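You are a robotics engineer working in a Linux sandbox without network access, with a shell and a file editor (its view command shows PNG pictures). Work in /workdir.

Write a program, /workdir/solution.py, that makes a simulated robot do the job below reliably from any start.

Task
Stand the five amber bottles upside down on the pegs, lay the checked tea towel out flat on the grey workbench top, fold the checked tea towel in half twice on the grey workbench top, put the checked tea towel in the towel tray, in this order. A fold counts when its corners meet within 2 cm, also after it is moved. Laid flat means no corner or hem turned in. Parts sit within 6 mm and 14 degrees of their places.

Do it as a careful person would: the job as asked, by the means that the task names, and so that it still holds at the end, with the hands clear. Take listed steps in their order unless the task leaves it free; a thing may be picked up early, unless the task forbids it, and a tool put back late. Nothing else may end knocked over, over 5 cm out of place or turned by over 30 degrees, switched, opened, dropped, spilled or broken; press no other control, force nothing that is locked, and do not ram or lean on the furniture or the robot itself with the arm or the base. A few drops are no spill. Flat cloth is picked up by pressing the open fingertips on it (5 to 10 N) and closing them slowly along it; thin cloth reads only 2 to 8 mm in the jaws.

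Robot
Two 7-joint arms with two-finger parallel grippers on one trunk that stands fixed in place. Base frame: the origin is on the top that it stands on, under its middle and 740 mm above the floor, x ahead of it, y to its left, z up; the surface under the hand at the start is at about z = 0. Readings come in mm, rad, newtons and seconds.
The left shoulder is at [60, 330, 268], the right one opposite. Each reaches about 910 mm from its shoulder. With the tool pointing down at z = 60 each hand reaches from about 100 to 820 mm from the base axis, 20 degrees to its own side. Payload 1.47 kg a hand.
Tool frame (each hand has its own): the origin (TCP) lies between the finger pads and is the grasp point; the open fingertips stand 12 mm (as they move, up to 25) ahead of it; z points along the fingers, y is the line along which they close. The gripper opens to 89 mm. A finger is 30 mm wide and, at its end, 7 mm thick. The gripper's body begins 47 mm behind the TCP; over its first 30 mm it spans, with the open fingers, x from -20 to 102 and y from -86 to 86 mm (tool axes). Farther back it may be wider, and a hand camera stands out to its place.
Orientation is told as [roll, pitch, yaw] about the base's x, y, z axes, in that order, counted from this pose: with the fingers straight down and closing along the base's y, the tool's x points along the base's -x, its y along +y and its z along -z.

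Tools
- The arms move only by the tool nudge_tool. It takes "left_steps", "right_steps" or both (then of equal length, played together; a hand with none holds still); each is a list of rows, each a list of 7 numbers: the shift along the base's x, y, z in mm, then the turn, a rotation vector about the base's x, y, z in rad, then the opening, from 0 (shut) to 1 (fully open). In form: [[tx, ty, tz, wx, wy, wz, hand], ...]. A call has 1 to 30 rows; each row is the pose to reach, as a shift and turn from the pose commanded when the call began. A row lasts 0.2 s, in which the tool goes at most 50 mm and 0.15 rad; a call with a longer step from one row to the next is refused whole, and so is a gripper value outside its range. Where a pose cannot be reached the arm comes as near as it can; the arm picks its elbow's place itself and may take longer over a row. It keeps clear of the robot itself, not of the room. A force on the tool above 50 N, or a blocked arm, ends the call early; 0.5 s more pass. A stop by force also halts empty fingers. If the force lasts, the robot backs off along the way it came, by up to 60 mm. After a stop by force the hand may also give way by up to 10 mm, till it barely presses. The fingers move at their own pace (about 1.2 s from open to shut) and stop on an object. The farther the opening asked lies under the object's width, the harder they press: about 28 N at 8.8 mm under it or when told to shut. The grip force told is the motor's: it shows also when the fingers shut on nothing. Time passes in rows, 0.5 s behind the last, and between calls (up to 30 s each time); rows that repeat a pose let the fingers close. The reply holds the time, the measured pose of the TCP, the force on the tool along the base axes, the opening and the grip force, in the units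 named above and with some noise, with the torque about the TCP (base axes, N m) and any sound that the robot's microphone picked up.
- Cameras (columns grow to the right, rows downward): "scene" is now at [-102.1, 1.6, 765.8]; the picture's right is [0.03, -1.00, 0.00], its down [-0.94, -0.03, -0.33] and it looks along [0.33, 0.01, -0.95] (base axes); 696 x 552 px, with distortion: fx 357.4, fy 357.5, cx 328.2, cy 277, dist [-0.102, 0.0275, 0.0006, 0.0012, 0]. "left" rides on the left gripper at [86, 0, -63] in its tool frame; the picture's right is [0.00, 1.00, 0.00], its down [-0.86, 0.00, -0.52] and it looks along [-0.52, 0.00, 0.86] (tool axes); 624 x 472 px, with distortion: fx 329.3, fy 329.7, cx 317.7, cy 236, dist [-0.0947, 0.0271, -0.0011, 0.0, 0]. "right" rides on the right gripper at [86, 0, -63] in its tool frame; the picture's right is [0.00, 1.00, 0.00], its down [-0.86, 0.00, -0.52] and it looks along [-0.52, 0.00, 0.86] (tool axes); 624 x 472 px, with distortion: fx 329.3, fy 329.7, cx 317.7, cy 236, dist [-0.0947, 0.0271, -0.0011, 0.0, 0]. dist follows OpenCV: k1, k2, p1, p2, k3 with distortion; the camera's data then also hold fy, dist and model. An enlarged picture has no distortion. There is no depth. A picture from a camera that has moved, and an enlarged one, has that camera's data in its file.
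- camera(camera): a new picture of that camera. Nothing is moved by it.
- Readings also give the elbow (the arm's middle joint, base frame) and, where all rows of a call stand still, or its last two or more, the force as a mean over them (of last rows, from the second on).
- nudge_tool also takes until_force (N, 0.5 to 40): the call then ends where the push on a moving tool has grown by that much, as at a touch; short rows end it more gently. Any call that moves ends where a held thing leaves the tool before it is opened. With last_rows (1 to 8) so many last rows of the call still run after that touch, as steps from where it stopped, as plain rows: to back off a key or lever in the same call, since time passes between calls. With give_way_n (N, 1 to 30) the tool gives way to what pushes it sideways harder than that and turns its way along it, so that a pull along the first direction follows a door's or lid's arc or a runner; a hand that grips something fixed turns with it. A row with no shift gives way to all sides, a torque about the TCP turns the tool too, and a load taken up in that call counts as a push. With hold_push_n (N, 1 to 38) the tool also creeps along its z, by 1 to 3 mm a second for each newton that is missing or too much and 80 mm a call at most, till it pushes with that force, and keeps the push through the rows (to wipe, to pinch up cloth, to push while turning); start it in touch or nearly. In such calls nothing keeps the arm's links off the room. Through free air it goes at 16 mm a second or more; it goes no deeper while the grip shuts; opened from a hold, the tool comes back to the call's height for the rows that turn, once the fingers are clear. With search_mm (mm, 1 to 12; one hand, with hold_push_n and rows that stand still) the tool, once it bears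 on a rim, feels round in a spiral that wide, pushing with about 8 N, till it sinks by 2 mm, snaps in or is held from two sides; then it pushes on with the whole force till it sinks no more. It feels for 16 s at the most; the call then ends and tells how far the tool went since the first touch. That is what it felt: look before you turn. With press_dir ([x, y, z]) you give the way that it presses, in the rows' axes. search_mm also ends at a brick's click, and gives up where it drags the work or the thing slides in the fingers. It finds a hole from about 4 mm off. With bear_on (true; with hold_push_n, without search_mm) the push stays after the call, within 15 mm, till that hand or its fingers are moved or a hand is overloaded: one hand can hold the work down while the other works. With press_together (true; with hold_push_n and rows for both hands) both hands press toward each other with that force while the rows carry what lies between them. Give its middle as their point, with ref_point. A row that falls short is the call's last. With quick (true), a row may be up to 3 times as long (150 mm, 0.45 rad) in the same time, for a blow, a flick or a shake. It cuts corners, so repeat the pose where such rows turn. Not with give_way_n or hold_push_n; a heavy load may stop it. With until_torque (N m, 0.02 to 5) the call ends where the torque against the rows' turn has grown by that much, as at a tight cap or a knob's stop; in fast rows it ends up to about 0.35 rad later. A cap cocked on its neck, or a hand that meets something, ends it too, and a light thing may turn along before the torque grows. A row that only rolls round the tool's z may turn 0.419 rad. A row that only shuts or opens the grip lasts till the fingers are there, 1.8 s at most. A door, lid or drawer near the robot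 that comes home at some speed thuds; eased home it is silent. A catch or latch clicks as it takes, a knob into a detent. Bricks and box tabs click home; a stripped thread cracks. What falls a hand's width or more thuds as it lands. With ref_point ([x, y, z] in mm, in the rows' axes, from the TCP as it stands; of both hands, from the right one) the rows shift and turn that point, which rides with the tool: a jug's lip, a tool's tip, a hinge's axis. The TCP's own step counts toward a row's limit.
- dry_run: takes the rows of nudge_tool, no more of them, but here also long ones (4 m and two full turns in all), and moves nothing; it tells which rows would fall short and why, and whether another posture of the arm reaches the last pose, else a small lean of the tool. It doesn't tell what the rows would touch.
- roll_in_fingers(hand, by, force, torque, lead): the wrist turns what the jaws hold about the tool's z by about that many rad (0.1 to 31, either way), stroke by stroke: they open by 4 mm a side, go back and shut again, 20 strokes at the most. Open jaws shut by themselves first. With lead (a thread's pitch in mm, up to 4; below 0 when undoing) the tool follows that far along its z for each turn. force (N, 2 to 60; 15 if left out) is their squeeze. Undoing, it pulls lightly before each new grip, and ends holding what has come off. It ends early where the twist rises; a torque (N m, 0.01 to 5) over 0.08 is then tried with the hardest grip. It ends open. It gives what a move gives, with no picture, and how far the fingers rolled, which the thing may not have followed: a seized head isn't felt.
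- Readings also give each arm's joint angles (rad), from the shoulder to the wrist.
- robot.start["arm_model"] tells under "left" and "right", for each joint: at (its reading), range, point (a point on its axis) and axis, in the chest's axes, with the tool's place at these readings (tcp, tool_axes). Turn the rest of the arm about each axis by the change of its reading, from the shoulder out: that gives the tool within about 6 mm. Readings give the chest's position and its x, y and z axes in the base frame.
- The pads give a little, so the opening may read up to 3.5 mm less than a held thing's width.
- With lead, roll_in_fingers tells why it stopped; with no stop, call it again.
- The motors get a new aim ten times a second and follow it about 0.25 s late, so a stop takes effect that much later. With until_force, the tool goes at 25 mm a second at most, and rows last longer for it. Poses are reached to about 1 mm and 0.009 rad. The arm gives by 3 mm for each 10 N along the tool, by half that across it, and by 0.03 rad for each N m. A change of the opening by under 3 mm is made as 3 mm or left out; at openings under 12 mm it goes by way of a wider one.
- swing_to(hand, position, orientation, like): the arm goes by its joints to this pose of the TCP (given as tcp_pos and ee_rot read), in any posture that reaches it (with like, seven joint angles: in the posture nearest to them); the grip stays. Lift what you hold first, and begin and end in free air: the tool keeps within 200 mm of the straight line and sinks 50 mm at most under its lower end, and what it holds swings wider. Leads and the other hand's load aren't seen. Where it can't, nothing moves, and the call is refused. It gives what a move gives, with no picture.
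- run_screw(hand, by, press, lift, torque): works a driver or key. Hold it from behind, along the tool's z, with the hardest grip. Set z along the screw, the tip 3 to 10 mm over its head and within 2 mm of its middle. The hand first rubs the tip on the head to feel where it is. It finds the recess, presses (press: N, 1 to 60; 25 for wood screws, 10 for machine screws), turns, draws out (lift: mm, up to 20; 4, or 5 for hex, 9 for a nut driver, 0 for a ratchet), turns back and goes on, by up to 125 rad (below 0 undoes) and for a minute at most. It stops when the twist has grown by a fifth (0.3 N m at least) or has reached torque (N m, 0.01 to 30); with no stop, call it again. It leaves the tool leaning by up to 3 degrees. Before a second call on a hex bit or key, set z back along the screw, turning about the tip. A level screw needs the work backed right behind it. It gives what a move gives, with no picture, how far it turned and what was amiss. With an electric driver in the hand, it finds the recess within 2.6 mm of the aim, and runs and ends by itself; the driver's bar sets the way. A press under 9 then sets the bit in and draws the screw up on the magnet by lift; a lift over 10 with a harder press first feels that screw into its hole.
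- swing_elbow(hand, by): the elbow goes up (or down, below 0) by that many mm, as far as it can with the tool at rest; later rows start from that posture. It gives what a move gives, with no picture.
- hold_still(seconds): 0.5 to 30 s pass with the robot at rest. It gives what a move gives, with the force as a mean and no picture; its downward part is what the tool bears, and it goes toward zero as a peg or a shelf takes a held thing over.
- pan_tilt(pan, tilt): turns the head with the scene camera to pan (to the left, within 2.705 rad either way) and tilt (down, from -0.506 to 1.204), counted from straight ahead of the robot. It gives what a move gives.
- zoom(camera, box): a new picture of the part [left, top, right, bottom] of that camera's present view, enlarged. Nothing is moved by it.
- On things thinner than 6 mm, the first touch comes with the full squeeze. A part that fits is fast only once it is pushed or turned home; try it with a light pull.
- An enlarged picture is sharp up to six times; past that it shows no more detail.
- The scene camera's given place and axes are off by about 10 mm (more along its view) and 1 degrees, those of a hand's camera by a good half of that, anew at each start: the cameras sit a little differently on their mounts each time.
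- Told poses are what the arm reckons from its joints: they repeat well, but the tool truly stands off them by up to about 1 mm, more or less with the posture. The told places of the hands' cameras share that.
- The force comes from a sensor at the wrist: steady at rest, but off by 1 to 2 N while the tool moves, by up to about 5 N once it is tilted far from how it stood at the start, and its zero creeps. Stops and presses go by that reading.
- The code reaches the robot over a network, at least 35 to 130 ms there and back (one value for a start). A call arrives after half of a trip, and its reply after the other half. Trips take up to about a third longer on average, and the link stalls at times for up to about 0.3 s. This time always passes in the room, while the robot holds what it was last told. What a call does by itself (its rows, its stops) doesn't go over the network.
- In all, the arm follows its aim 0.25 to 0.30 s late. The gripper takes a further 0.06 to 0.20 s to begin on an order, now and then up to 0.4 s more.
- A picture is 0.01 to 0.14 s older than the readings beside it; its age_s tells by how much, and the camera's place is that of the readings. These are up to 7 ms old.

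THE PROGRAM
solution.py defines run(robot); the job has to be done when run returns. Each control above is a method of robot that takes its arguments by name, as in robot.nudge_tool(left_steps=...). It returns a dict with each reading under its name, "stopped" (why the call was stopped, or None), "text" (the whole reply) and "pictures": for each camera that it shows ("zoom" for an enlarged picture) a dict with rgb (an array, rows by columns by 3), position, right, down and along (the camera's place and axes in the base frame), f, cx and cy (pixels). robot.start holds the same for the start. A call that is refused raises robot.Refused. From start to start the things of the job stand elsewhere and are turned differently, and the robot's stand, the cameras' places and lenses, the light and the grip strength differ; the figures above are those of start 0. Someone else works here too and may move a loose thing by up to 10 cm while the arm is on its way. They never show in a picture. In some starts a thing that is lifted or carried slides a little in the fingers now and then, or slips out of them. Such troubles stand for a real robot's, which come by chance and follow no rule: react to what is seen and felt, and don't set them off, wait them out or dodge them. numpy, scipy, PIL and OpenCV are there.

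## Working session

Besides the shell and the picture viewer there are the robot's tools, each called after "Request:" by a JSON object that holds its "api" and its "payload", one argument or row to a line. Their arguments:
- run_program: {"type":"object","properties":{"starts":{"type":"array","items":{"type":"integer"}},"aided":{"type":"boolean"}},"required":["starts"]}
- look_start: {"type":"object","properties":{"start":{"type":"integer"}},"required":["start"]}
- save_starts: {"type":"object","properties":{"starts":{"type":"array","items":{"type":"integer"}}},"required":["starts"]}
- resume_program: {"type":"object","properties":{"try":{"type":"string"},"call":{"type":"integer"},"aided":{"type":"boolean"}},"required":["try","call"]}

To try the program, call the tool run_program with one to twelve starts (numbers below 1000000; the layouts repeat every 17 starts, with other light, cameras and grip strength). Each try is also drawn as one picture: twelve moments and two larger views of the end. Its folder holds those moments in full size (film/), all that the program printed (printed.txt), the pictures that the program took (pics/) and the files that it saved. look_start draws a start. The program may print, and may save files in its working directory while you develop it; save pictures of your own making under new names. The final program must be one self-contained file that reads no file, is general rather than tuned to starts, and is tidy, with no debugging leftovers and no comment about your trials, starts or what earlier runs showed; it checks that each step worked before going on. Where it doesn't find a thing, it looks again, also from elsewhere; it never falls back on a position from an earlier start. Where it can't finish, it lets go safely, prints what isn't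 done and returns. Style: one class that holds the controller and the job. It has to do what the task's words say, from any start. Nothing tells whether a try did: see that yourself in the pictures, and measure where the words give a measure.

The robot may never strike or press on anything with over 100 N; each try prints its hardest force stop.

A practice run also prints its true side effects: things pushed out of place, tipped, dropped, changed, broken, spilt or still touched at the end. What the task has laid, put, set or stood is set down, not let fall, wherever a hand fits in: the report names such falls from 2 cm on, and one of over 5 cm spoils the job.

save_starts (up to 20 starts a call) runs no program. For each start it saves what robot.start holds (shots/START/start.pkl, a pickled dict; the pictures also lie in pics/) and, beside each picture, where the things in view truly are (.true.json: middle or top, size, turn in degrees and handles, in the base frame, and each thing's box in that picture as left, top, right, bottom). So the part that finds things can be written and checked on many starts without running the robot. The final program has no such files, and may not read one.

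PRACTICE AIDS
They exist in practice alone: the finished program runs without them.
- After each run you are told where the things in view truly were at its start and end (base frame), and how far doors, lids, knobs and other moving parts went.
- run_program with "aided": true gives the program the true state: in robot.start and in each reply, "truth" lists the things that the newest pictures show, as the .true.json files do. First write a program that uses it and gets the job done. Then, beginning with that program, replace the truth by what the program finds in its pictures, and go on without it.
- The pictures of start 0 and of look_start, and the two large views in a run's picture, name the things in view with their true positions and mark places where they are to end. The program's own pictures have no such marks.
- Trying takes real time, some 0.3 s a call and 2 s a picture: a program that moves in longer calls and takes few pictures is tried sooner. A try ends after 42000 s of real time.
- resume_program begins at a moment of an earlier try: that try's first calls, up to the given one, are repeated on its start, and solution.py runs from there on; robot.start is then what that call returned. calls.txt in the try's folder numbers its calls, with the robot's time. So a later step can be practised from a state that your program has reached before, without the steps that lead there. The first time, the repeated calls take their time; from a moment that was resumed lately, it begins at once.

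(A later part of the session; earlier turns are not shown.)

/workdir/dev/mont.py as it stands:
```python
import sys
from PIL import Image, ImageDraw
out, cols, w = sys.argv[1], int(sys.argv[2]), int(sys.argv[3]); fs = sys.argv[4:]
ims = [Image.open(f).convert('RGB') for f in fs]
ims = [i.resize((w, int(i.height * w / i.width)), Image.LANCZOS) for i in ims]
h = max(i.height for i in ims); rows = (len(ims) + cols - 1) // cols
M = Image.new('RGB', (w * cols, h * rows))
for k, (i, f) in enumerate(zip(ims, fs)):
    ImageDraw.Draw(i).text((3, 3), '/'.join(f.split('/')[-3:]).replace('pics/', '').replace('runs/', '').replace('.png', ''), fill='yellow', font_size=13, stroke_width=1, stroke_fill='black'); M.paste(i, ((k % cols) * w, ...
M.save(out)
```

```bash
cd /workdir; cat > dev/tag.py <<'E'
"""tag.py run tag out cols width starts... : montage of the picture taken at a logged tag"""
import sys, re, glob, subprocess, json, numpy as np, cv2
from PIL import Image
run, tag, out, cols, w = sys.argv[1:6]; fs = []
for k in sys.argv[6:]:
    d = f'/workdir/runs/{run}_start{k}'; L = [l for l in open(d + '/log.txt') if re.match(r'#\d+ t=', l)]
    shots = [l for l in L if not re.search(r' (held|over|far pinched) ', l)]; P = sorted(p for p in glob.glob(d + '/pics/*.png') if re.search('zoom|scene', p) and '000_' not in p)
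    m = [p for l, p in zip(shots, P) if f' {tag} ' in l]
    if m: fs.append(m[-1])
subprocess.run(['python3', '/workdir/dev/mont.py', out, cols, w, *fs])
E
S="13 9 5 3 2 7 12 0 15 16 10 4"; for k in $S; do echo "== $k $(head -1 runs/011_start$k/log.txt) $(grep span runs/011_start$k/log.txt | tr '\n' ' ')"; grep -E " (flat|dragged|half|over|fold1) " runs/011_start$k/log.txt | sed -E "s/^#[0-9]+ t=[0-9]+ //; s/, ''\)//; s/, /,/g"; grep -E "stopped|short of" runs/011_start$k/log.txt | grep -v "force on the tool changed" | cut -c1-150; done; python3 dev/tag.py 011 flat /tmp/m.png 4 450 $S;  python3 dev/tag.py 011 fold1 /tmp/m2.png 4 450 $S
```

```text
== 13 release air 14 V 1 span 502 span 265 
flat ([[112,-79,1],[519,-105,7],[544,202,-3],[117,203,1]],0.96,25.0 w 56.4 56.0
dragged ([[134,-104,1],[554,-55,25],[547,216,-27],[132,200,1]],0.97,45.0 w 0.0 2.9
over ([[87,-97,1],[168,-74,20],[426,1,1],[138,201,1]],0.59,41.0 w 0.0 2.9
fold1 ([[87,-97,1],[176,-98,11],[426,1,1],[138,201,1]],0.59,40.0 w 55.7 55.7
#37 6 rows t=89.0 real 13 stopped in row 3 (left hand): the held thing left the tool; the commanded pose is now the measured one {'l': ([553.8, 191.9,
== 9 release air 30 V 2 span 482 span 271 
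flat ([[105,-93,2],[534,-100,1],[544,208,8],[104,206,1]],0.98,18.0 w 56.3 55.6
dragged ([[202,-108,1],[617,-71,28],[617,179,35],[201,196,1]],0.96,50.0 w 2.1 2.4
over ([[199,-107,1],[235,-71,23],[236,159,30],[204,197,1]],0.46,43.0 w 2.1 2.8
fold1 ([[198,-107,1],[238,-89,13],[220,176,16],[204,197,1]],0.47,37.0 w 56.3 56.3
== 5 release sweep 12 V 3 span 486 span 271 
flat ([[111,-79,1],[525,-99,2],[542,209,8],[117,202,1]],0.98,18.0 w 55.5 55.5
dragged ([[183,-102,1],[628,-64,16],[631,168,27],[203,185,1]],0.93,43.0 w 11.5 3.2
over ([[179,-102,1],[217,-79,12],[216,152,17],[203,185,1]],0.43,47.0 w 11.5 3.2
fold1 ([[179,-102,1],[225,-92,4],[215,164,7],[203,185,1]],0.43,44.0 w 56.0 56.0
== 3 release air 20 V 4 span 487 span 268 
flat ([[74,-96,1],[515,-117,5],[540,189,7],[114,189,1]],0.98,15.0 w 56.1 56.1
dragged ([[219,-99,1],[630,-96,18],[619,218,45],[240,183,1]],0.91,61.0 w 2.9 2.4
over ([[212,-98,1],[296,-113,3],[280,199,20],[252,186,1]],0.5,36.0 w 2.9 2.4
fold1 ([[195,-100,1],[276,-103,18],[229,205,9],[198,189,1]],0.51,19.0 w 56.3 56.1
== 2 release air 14 V 5 span 509 span 311 
#16 30 rows t=45.2 real 50 stopped in row 14 (right hand): the held thing left the tool; the commanded pose is now the measured one {'l': ([236.8, 421
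== 7 release air 30 V 6 span 472 span 264 
flat ([[114,-85,3],[542,-73,2],[536,239,1],[107,198,1]],0.98,20.0 w 56.4 56.4
half ([[438,-93,1],[279,-61,191],[276,187,193],[455,207,1]],0.53,210.0 w 2.0 2.8
over ([[439,-94,1],[410,-68,7],[410,181,7],[455,207,1]],0.5,26.0 w 2.0 2.8
fold1 ([[439,-95,1],[419,-77,2],[431,209,3],[455,207,1]],0.51,22.0 w 56.4 56.0
== 12 release sweep 12 V 1 span 506 span 273 
flat ([[97,-80,1],[531,-93,2],[541,217,0],[113,201,1]],0.99,15.0 w 56.3 56.0
dragged ([[203,-105,1],[626,-62,59],[617,179,29],[212,178,1]],0.96,59.0 w 2.4 2.4
over ([[200,-105,1],[250,-78,51],[240,160,20],[216,178,1]],0.46,51.0 w 2.4 2.4
fold1 ([[197,-104,1],[260,-117,4],[248,168,36],[216,178,1]],0.47,39.0 w 56.0 55.7
== 0 release air 20 V 2 span 499 span 275 
flat ([[106,-136,2],[540,-147,9],[550,161,-11],[109,165,1]],0.99,17.0 w 56.0 56.0
dragged ([[214,-139,1],[619,-110,41],[621,148,18],[211,165,1]],0.94,48.0 w 2.4 3.5
over ([[214,-140,1],[250,-96,38],[241,126,15],[211,165,1]],0.45,47.0 w 2.4 3.2
fold1 ([[214,-139,1],[268,-101,46],[300,148,4],[211,165,1]],0.45,46.0 w 56.3 56.3
== 15 release air 14 V 3 span 497 span 249 
flat ([[125,-16,1],[538,29,2],[513,308,13],[114,248,4]],0.93,25.0 w 55.6 56.0
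dragged ([[189,-37,1],[629,18,16],[627,210,47],[218,242,2]],0.85,52.0 w 29.6 3.2
over ([[176,-35,1],[227,0,10],[224,186,39],[218,242,2]],0.42,49.0 w 29.6 3.2
fold1 ([[175,-35,1],[221,-17,17],[159,183,24],[218,242,2]],0.43,48.0 w 56.4 55.6
== 16 release air 30 V 4 span 475 span 263 
flat ([[102,-92,2],[534,-96,2],[532,214,6],[101,209,1]],0.97,17.0 w 56.4 55.9
dragged ([[217,-96,1],[624,-106,30],[620,194,46],[232,205,1]],0.89,46.0 w 3.1 12.7
over ([[218,-96,1],[281,-101,12],[276,195,22],[233,204,1]],0.49,26.0 w 3.1 12.7
fold1 ([[217,-97,1],[270,-95,26],[271,196,25],[229,205,1]],0.49,26.0 w 55.9 55.6
== 10 release sweep 12 V 5 span 479 span 275 
flat ([[88,-109,1],[518,-133,4],[539,176,1],[113,178,1]],0.97,13.0 w 55.9 56.4
half ([[435,-135,12],[280,-95,191],[277,151,191],[473,150,1]],0.53,211.0 w 2.4 2.9
over ([[436,-135,12],[419,-115,21],[418,130,21],[472,150,1]],0.48,40.0 w 2.4 2.9
fold1 ([[436,-135,12],[429,-127,11],[446,148,3],[472,150,1]],0.49,32.0 w 56.4 55.9
== 4 release air 20 V 6 span 495 span 238 
flat ([[107,-40,1],[524,-4,5],[506,246,12],[132,201,1]],0.85,24.0 w 56.1 56.1
half ([[448,-61,1],[280,-3,199],[278,183,186],[479,210,9]],0.46,206.0 w 2.1 3.1
over ([[449,-62,1],[427,-19,16],[432,164,5],[479,209,8]],0.43,25.0 w 2.1 3.1
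fold1 ([[453,-62,1],[454,-38,13],[448,171,8],[484,214,1]],0.42,21.0 w 56.5 55.6
```

View /tmp/m.png

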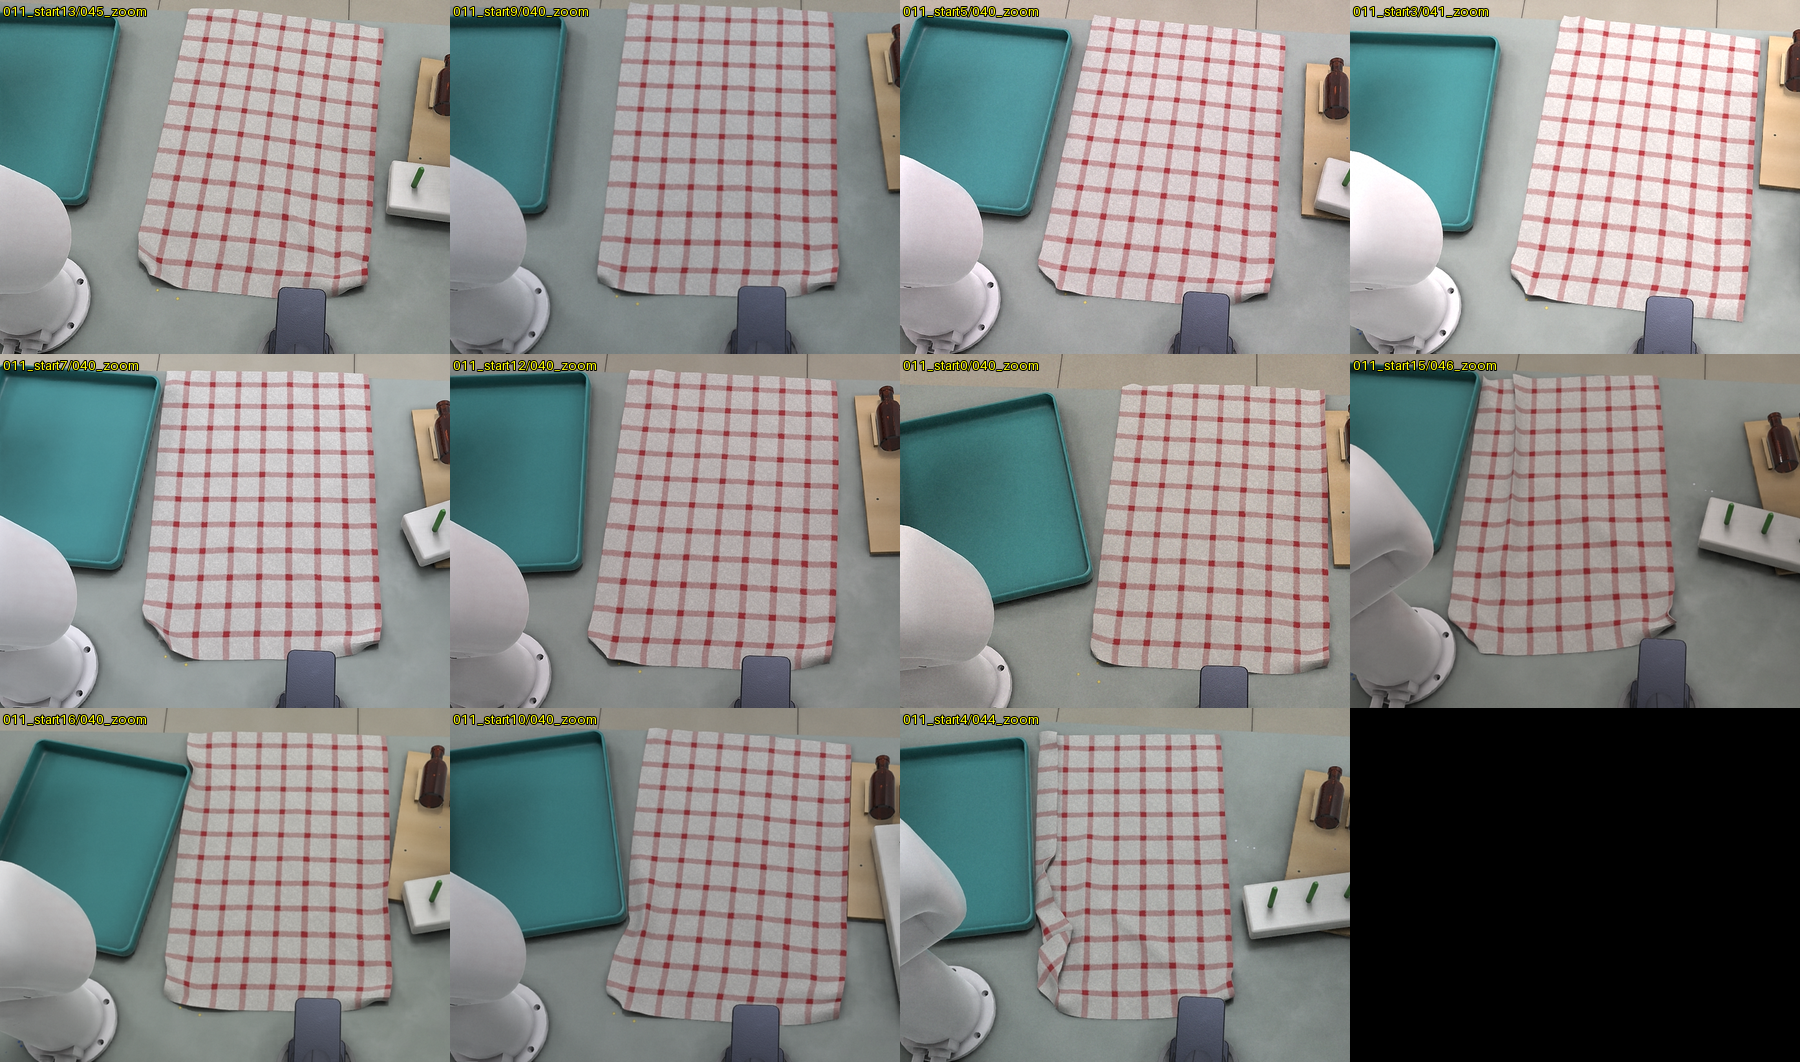

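View /tmp/m2.png

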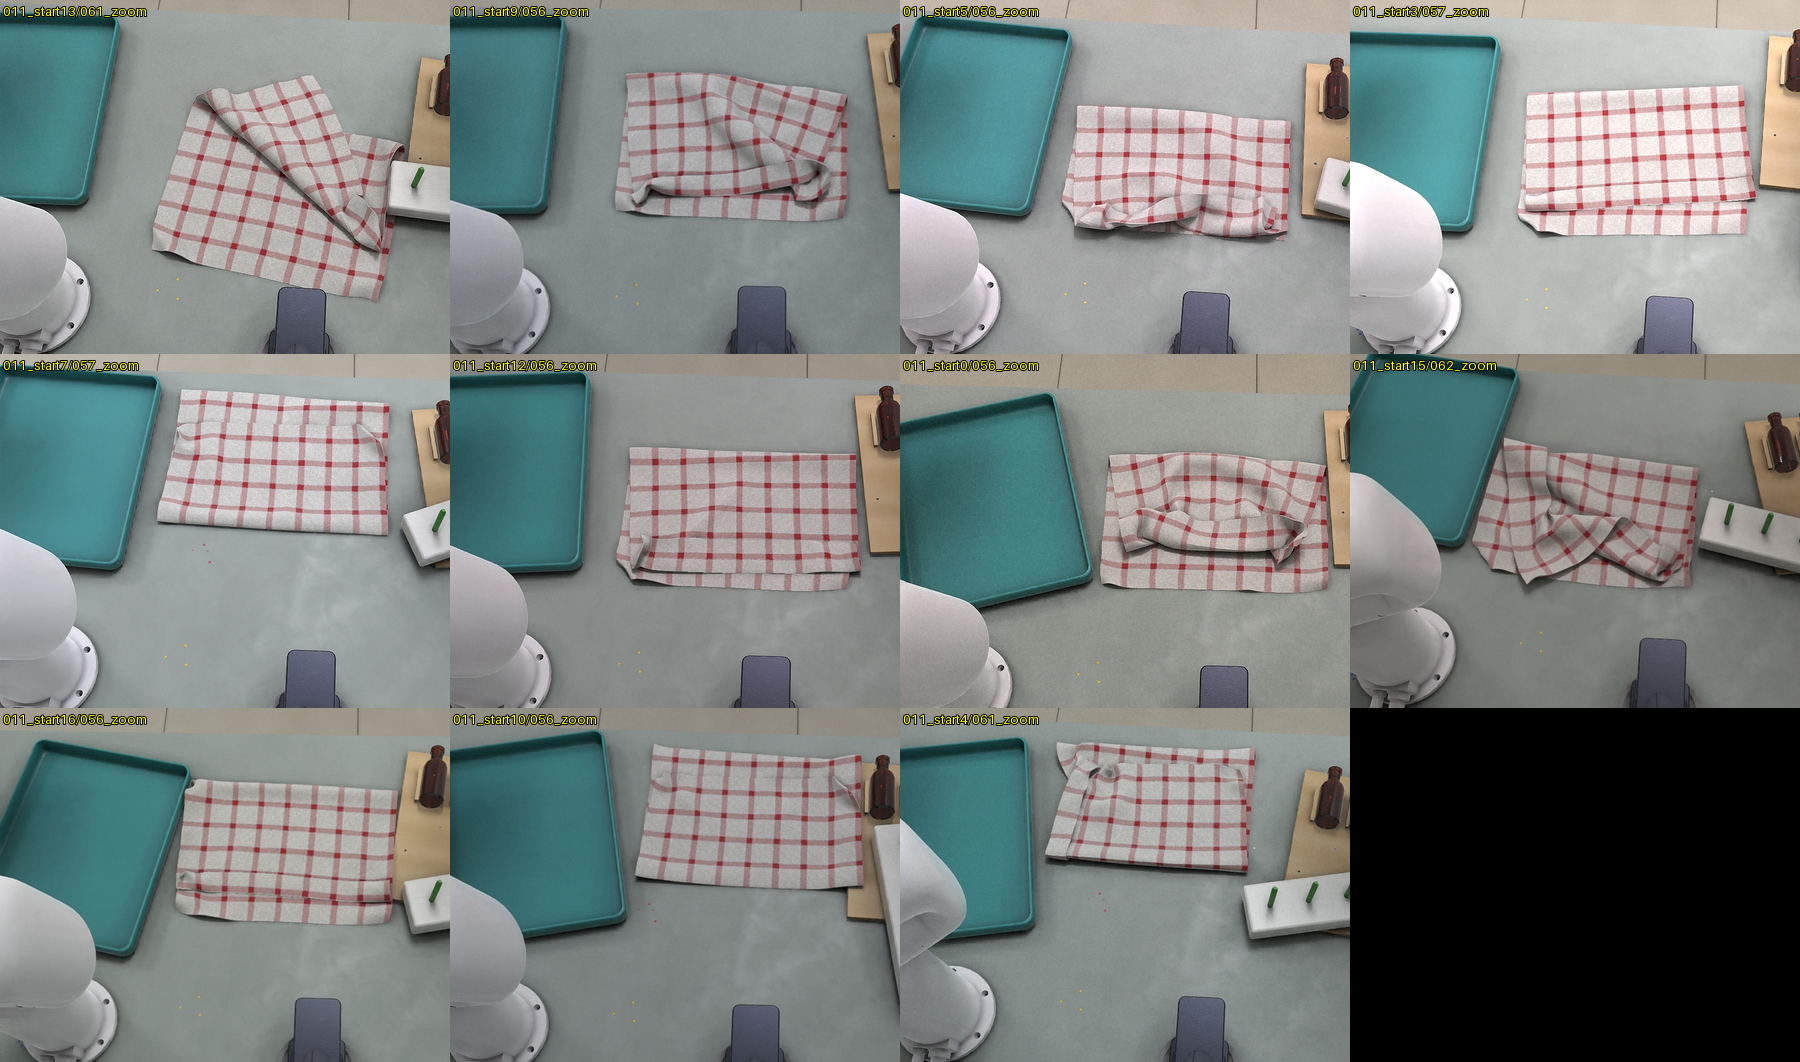

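```bash
cd /workdir
python3 - <<'E'
from PIL import Image
import glob
def crop(f,box,s=3):
    i=Image.open(f).convert('RGB').crop(box); return i.resize((450,300),Image.LANCZOS)
M=Image.new('RGB',(1800,900))
r='runs/011_start%d/pics/'
for n,(k,f,x,y) in enumerate([(9,'040_zoom.png',260,440),(9,'040_zoom.png',580,440),(5,'040_zoom.png',240,440),(5,'040_zoom.png',560,450),(7,'057_zoom.png',300,110),(7,'057_zoom.png',570,110),(10,'056_zoom.png',330,110),(10,'056_zoom.png',610,110)]):
    M.paste(crop(r%k+f,(x-75,y-50,x+75,y+50)),(n%4*450,n//4*300))
for n,(k,h,i) in enumerate([(9,'left',-3),(9,'right',-3),(7,'left',-1),(7,'right',-1)]):
    f=sorted(glob.glob(r%k+f'*_{h}.png'))[i]; M.paste(crop(f,(132,200,492,440)),(n*450,600))
M.save('/tmp/m.png')
E
grep -E " (held|far pinched) " runs/011_start{9,7,10}/log.txt | cut -c1-170; grep -A3 " over " runs/011_start7/log.txt | cut -c1-330
```

```text
runs/011_start9/log.txt:#27 t=70 held ([[144, -77, 37], [534, -100, 1], [544, 208, 8], [140, 189, 34]], 0.94, 57.0, '') w 2.4 2.4
runs/011_start9/log.txt:#34 t=82 far pinched ([[106, -92, 1], [518, -64, 2], [527, 173, 6], [117, 212, 1]], 0.95, 24.0, '') w 3.1 2.4
runs/011_start7/log.txt:#27 t=58 held ([[144, -65, 37], [542, -73, 2], [536, 239, 1], [127, 196, 30]], 0.93, 68.0, '') w 2.4 2.4
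runs/011_start7/log.txt:#34 t=70 far pinched ([[115, -82, 1], [525, -35, 2], [521, 203, 2], [119, 215, 1]], 0.95, 22.0, '') w 2.0 2.8
runs/011_start10/log.txt:#27 t=62 held ([[143, -106, 11], [530, -142, 7], [549, 164, -4], [138, 162, 14]], 0.93, 39.0, '') w 2.4 2.9
runs/011_start10/log.txt:#34 t=74 far pinched ([[98, -110, 1], [504, -94, 2], [520, 141, 2], [126, 174, 1]], 0.93, 22.0, '') w 2.4 2.9
#40 t=81 over ([[439, -94, 1], [410, -68, 7], [410, 181, 7], [455, 207, 1]], 0.5, 26.0, '') w 2.0 2.8
#41 7 rows t=82.8 real 21  {'l': ([428.0, 196.7, 29.1], [0.002, -0.003, 2.36], [-0.4, 0.2, 0.3], 56.4, [156.8, 315.8, 548.8], [-0.058, 0.164, 0.387, 2.532, -0.138, 0.464, -0.333]), 'r': ([428.6, -83.2, 29.4], [0.0, -0.003, -2.356], [0.0, -0.1, 0.0], 56.0, [182.0, -275.9, 534.2], [0.309, 0.29, 0.271, 2.34, -0.154, 0.529, -0.084])
#42 2 rows t=83.8 real 6  {'l': ([426.7, 196.7, 98.8], [0.002, -0.003, 2.36], [-0.3, 0.3, 0.0], 56.4, [95.1, 310.9, 563.0], [-0.072, -0.051, 0.422, 2.506, 0.031, 0.684, -0.457]), 'r': ([427.6, -83.5, 99.5], [0.0, -0.002, -2.356], [0.0, -0.8, -0.4], 56.0, [135.0, -291.9, 553.0], [0.279, 0.113, 0.312, 2.316, -0.052, 0.719, -0.155]
#43 10 rows t=87.2 real 14  {'l': ([470.0, 333.2, 300.3], [0.0, 0.0, 1.6], [-0.3, 0.3, 0.0], 56.4, [42.7, 327.8, 564.9], [-0.031, -0.232, 0.021, 2.077, 0.005, 1.297, -1.553]), 'r': ([470.9, -206.3, 299.9], [0.001, -0.002, -1.6], [-0.1, -0.2, 0.0], 56.0, [61.0, -326.9, 566.1], [0.237, -0.171, 0.052, 2.018, 0.007, 1.293, -1.255])}
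```

View /tmp/m.png

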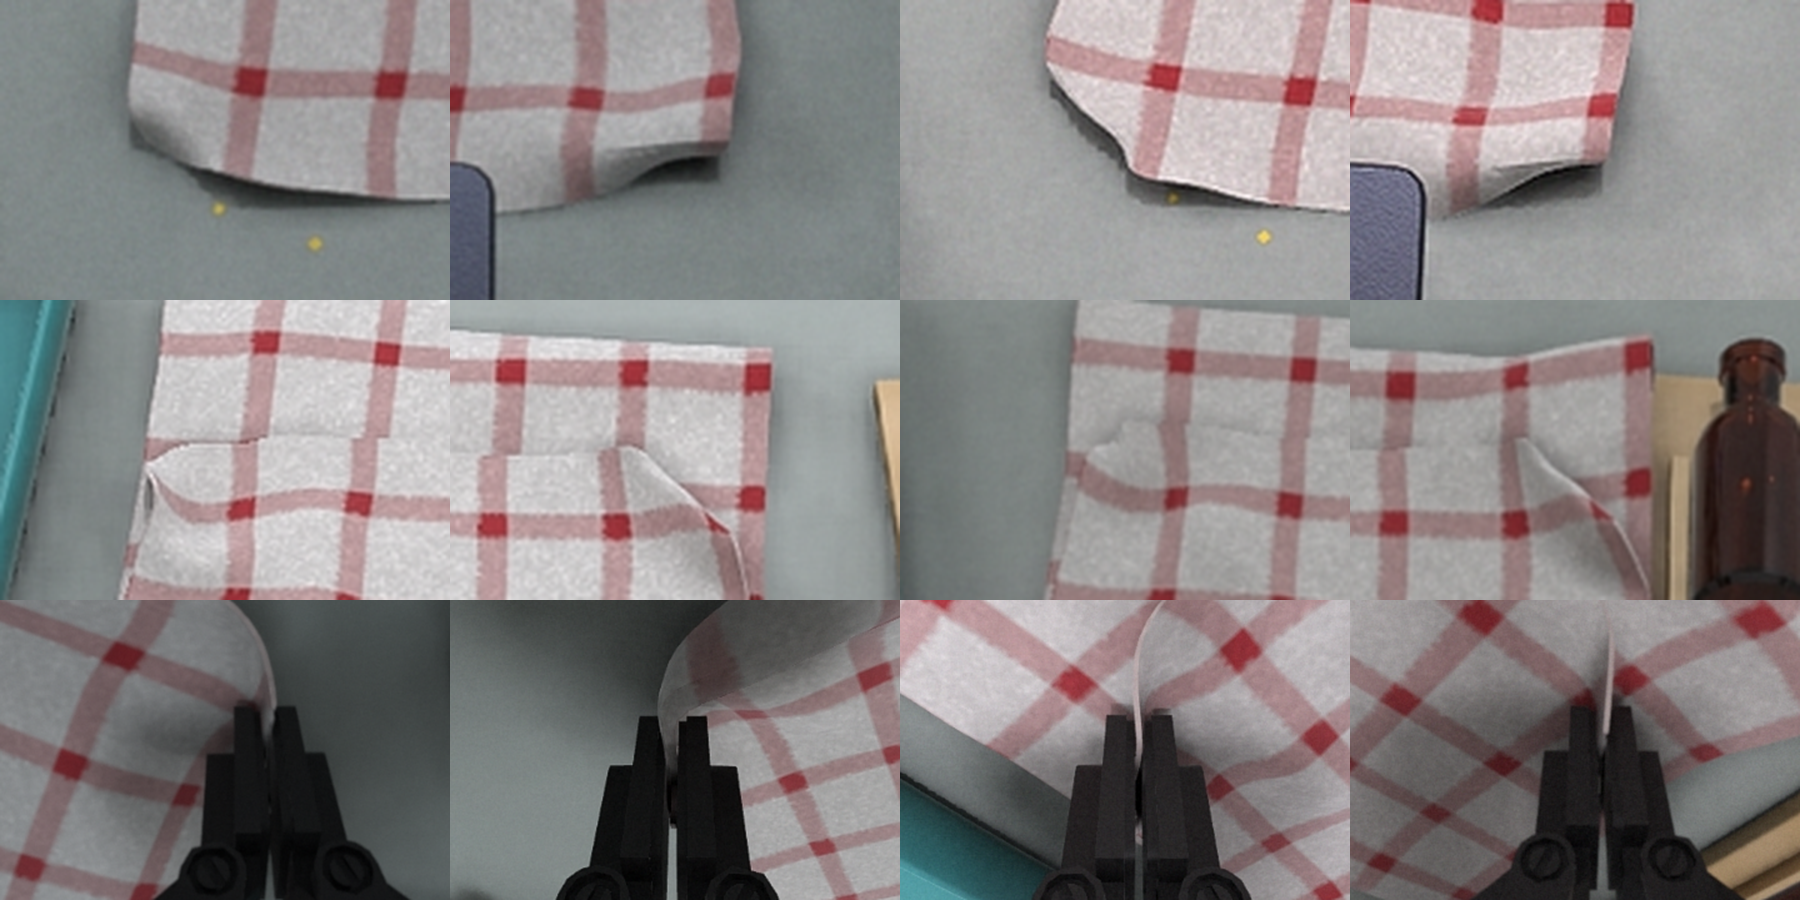

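```bash
cd /workdir; for k in 7 5 16; do grep -B4 " far pinched " runs/011_start$k/log.txt | head -4 | tail -2 | sed -E 's/, \[[-0-9., ]+\], \[[-0-9., ]+\]\)/)/g' | cut -c1-260; done; grep "^#1[3-7] " runs/011_start2/log.txt | cut -c1-250; sed -n 4,5p runs/011_start7/log.txt | cut -c1-160; python3 dev/mont.py /tmp/m.png 3 600 runs/011_start2/film/0[5-9]*.png runs/011_start2/film/10*.png
```

```text
#31 11 rows t=67.0 real 11  {'l': ([519.6, 220.7, 26.3], [0.002, -0.002, 2.375], [-0.2, 0.0, 0.1], 52.4), 'r': ([524.7, -55.2, 26.7], [-0.002, -0.004, -2.337], [-0.2, -0.3, -0.1], 52.4)}
#32 6 rows t=69.5 real 29  {'l': ([521.5, 201.5, 25.2], [-0.005, 0.002, 2.372], [-1.7, -0.5, 9.3], 2.0), 'r': ([525.6, -33.8, 25.9], [0.0, 0.004, -2.332], [-3.3, 0.8, 11.7], 2.8)}
#31 17 rows t=78.0 real 20  {'l': ([527.8, 185.5, 27.7], [-0.007, 0.002, 3.084], [-0.5, -0.6, -0.4], 51.5), 'r': ([513.9, -74.5, 27.0], [-0.002, 0.002, 3.084], [-0.1, -0.2, 0.4], 51.5)}
#32 6 rows t=80.4 real 24  {'l': ([529.5, 157.6, 26.7], [0.0, 0.007, 3.084], [-0.9, -1.9, 11.0], 11.5), 'r': ([518.2, -46.1, 26.4], [-0.002, 0.007, 3.089], [-0.1, 1.0, 9.5], 4.0)}
#31 9 rows t=80.4 real 18  {'l': ([508.2, 202.6, 26.4], [-0.003, 0.002, 1.571], [0.6, -0.1, -0.3], 52.5), 'r': ([509.9, -84.1, 26.8], [0.005, -0.005, -1.564], [0.0, 0.4, -0.4], 52.0)}
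#32 6 rows t=84.0 real 35  {'l': ([509.4, 201.7, 26.1], [-0.003, -0.002, 1.572], [-1.2, -0.3, 7.3], 3.1), 'r': ([510.7, -82.8, 27.0], [0.0, -0.007, -1.559], [-1.5, -0.2, 7.5], 12.7)}
#13 14 rows t=35.2 real 34 stopped in row 11 (right hand): the force on the tool changed by as much as was asked; the commanded pose now lies on the row's line, as far along as the tool g {'l': ([417.4, 328.7, 396.0], [0.004, 0.003, 0.4], [0.0, -2.6,
#14 t=35 diag ([[418, -179, 376], [431, 145, 160], [418, 330, 376], [423, -14, 168]], 0.17, 395.0, '') w 3.1 3.6
#15 30 rows t=41.9 real 80  {'l': ([287.1, 388.1, 301.1], [-0.361, -0.08, -1.735], [-1.0, -22.6, -0.6], 2.7, [-14.1, 231.9, 539.1], [-0.747, -0.583, 0.422, 2.283, 0.093, 1.747, 0.965]), 'r': ([288.6, -98.7, 306.4], [0.026, 0.004, -0.398], [1.1, 22.3,
#16 30 rows t=45.2 real 50 stopped in row 14 (right hand): the held thing left the tool; the commanded pose is now the measured one {'l': ([236.8, 421.0, 263.6], [-0.131, 0.487, -0.272], [-0.2, -0.2, -0.3], 2.1, [26.0, 159.1, 509.0], [-1.185, -0.756,
#17 t=45 laid keep right ([[263, 380, 5], [186, 541, 3], [231, 421, 246], [280, 461, 8]], 0.19, 252.0, '') w 2.1 0.0
#3 9 rows t=6.1 real 14  {'r': ([295.6, -5.3, 23.7], [0.004, 0.002, -0.469], [-0.5, -0.4, 0.4], 70.0, [130.1, -249.0, 545.9], [0.777, 0.192, 0.157, 2.506, -0.06
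#4 6 rows t=9.4 real 49  {'r': ([297.5, -2.9, 27.0], [0.01, 0.005, -0.475], [0.7, 0.6, 7.2], 6.8, [130.0, -251.0, 545.9], [0.768, 0.187, 0.164, 2.499, -0.054, 0
```

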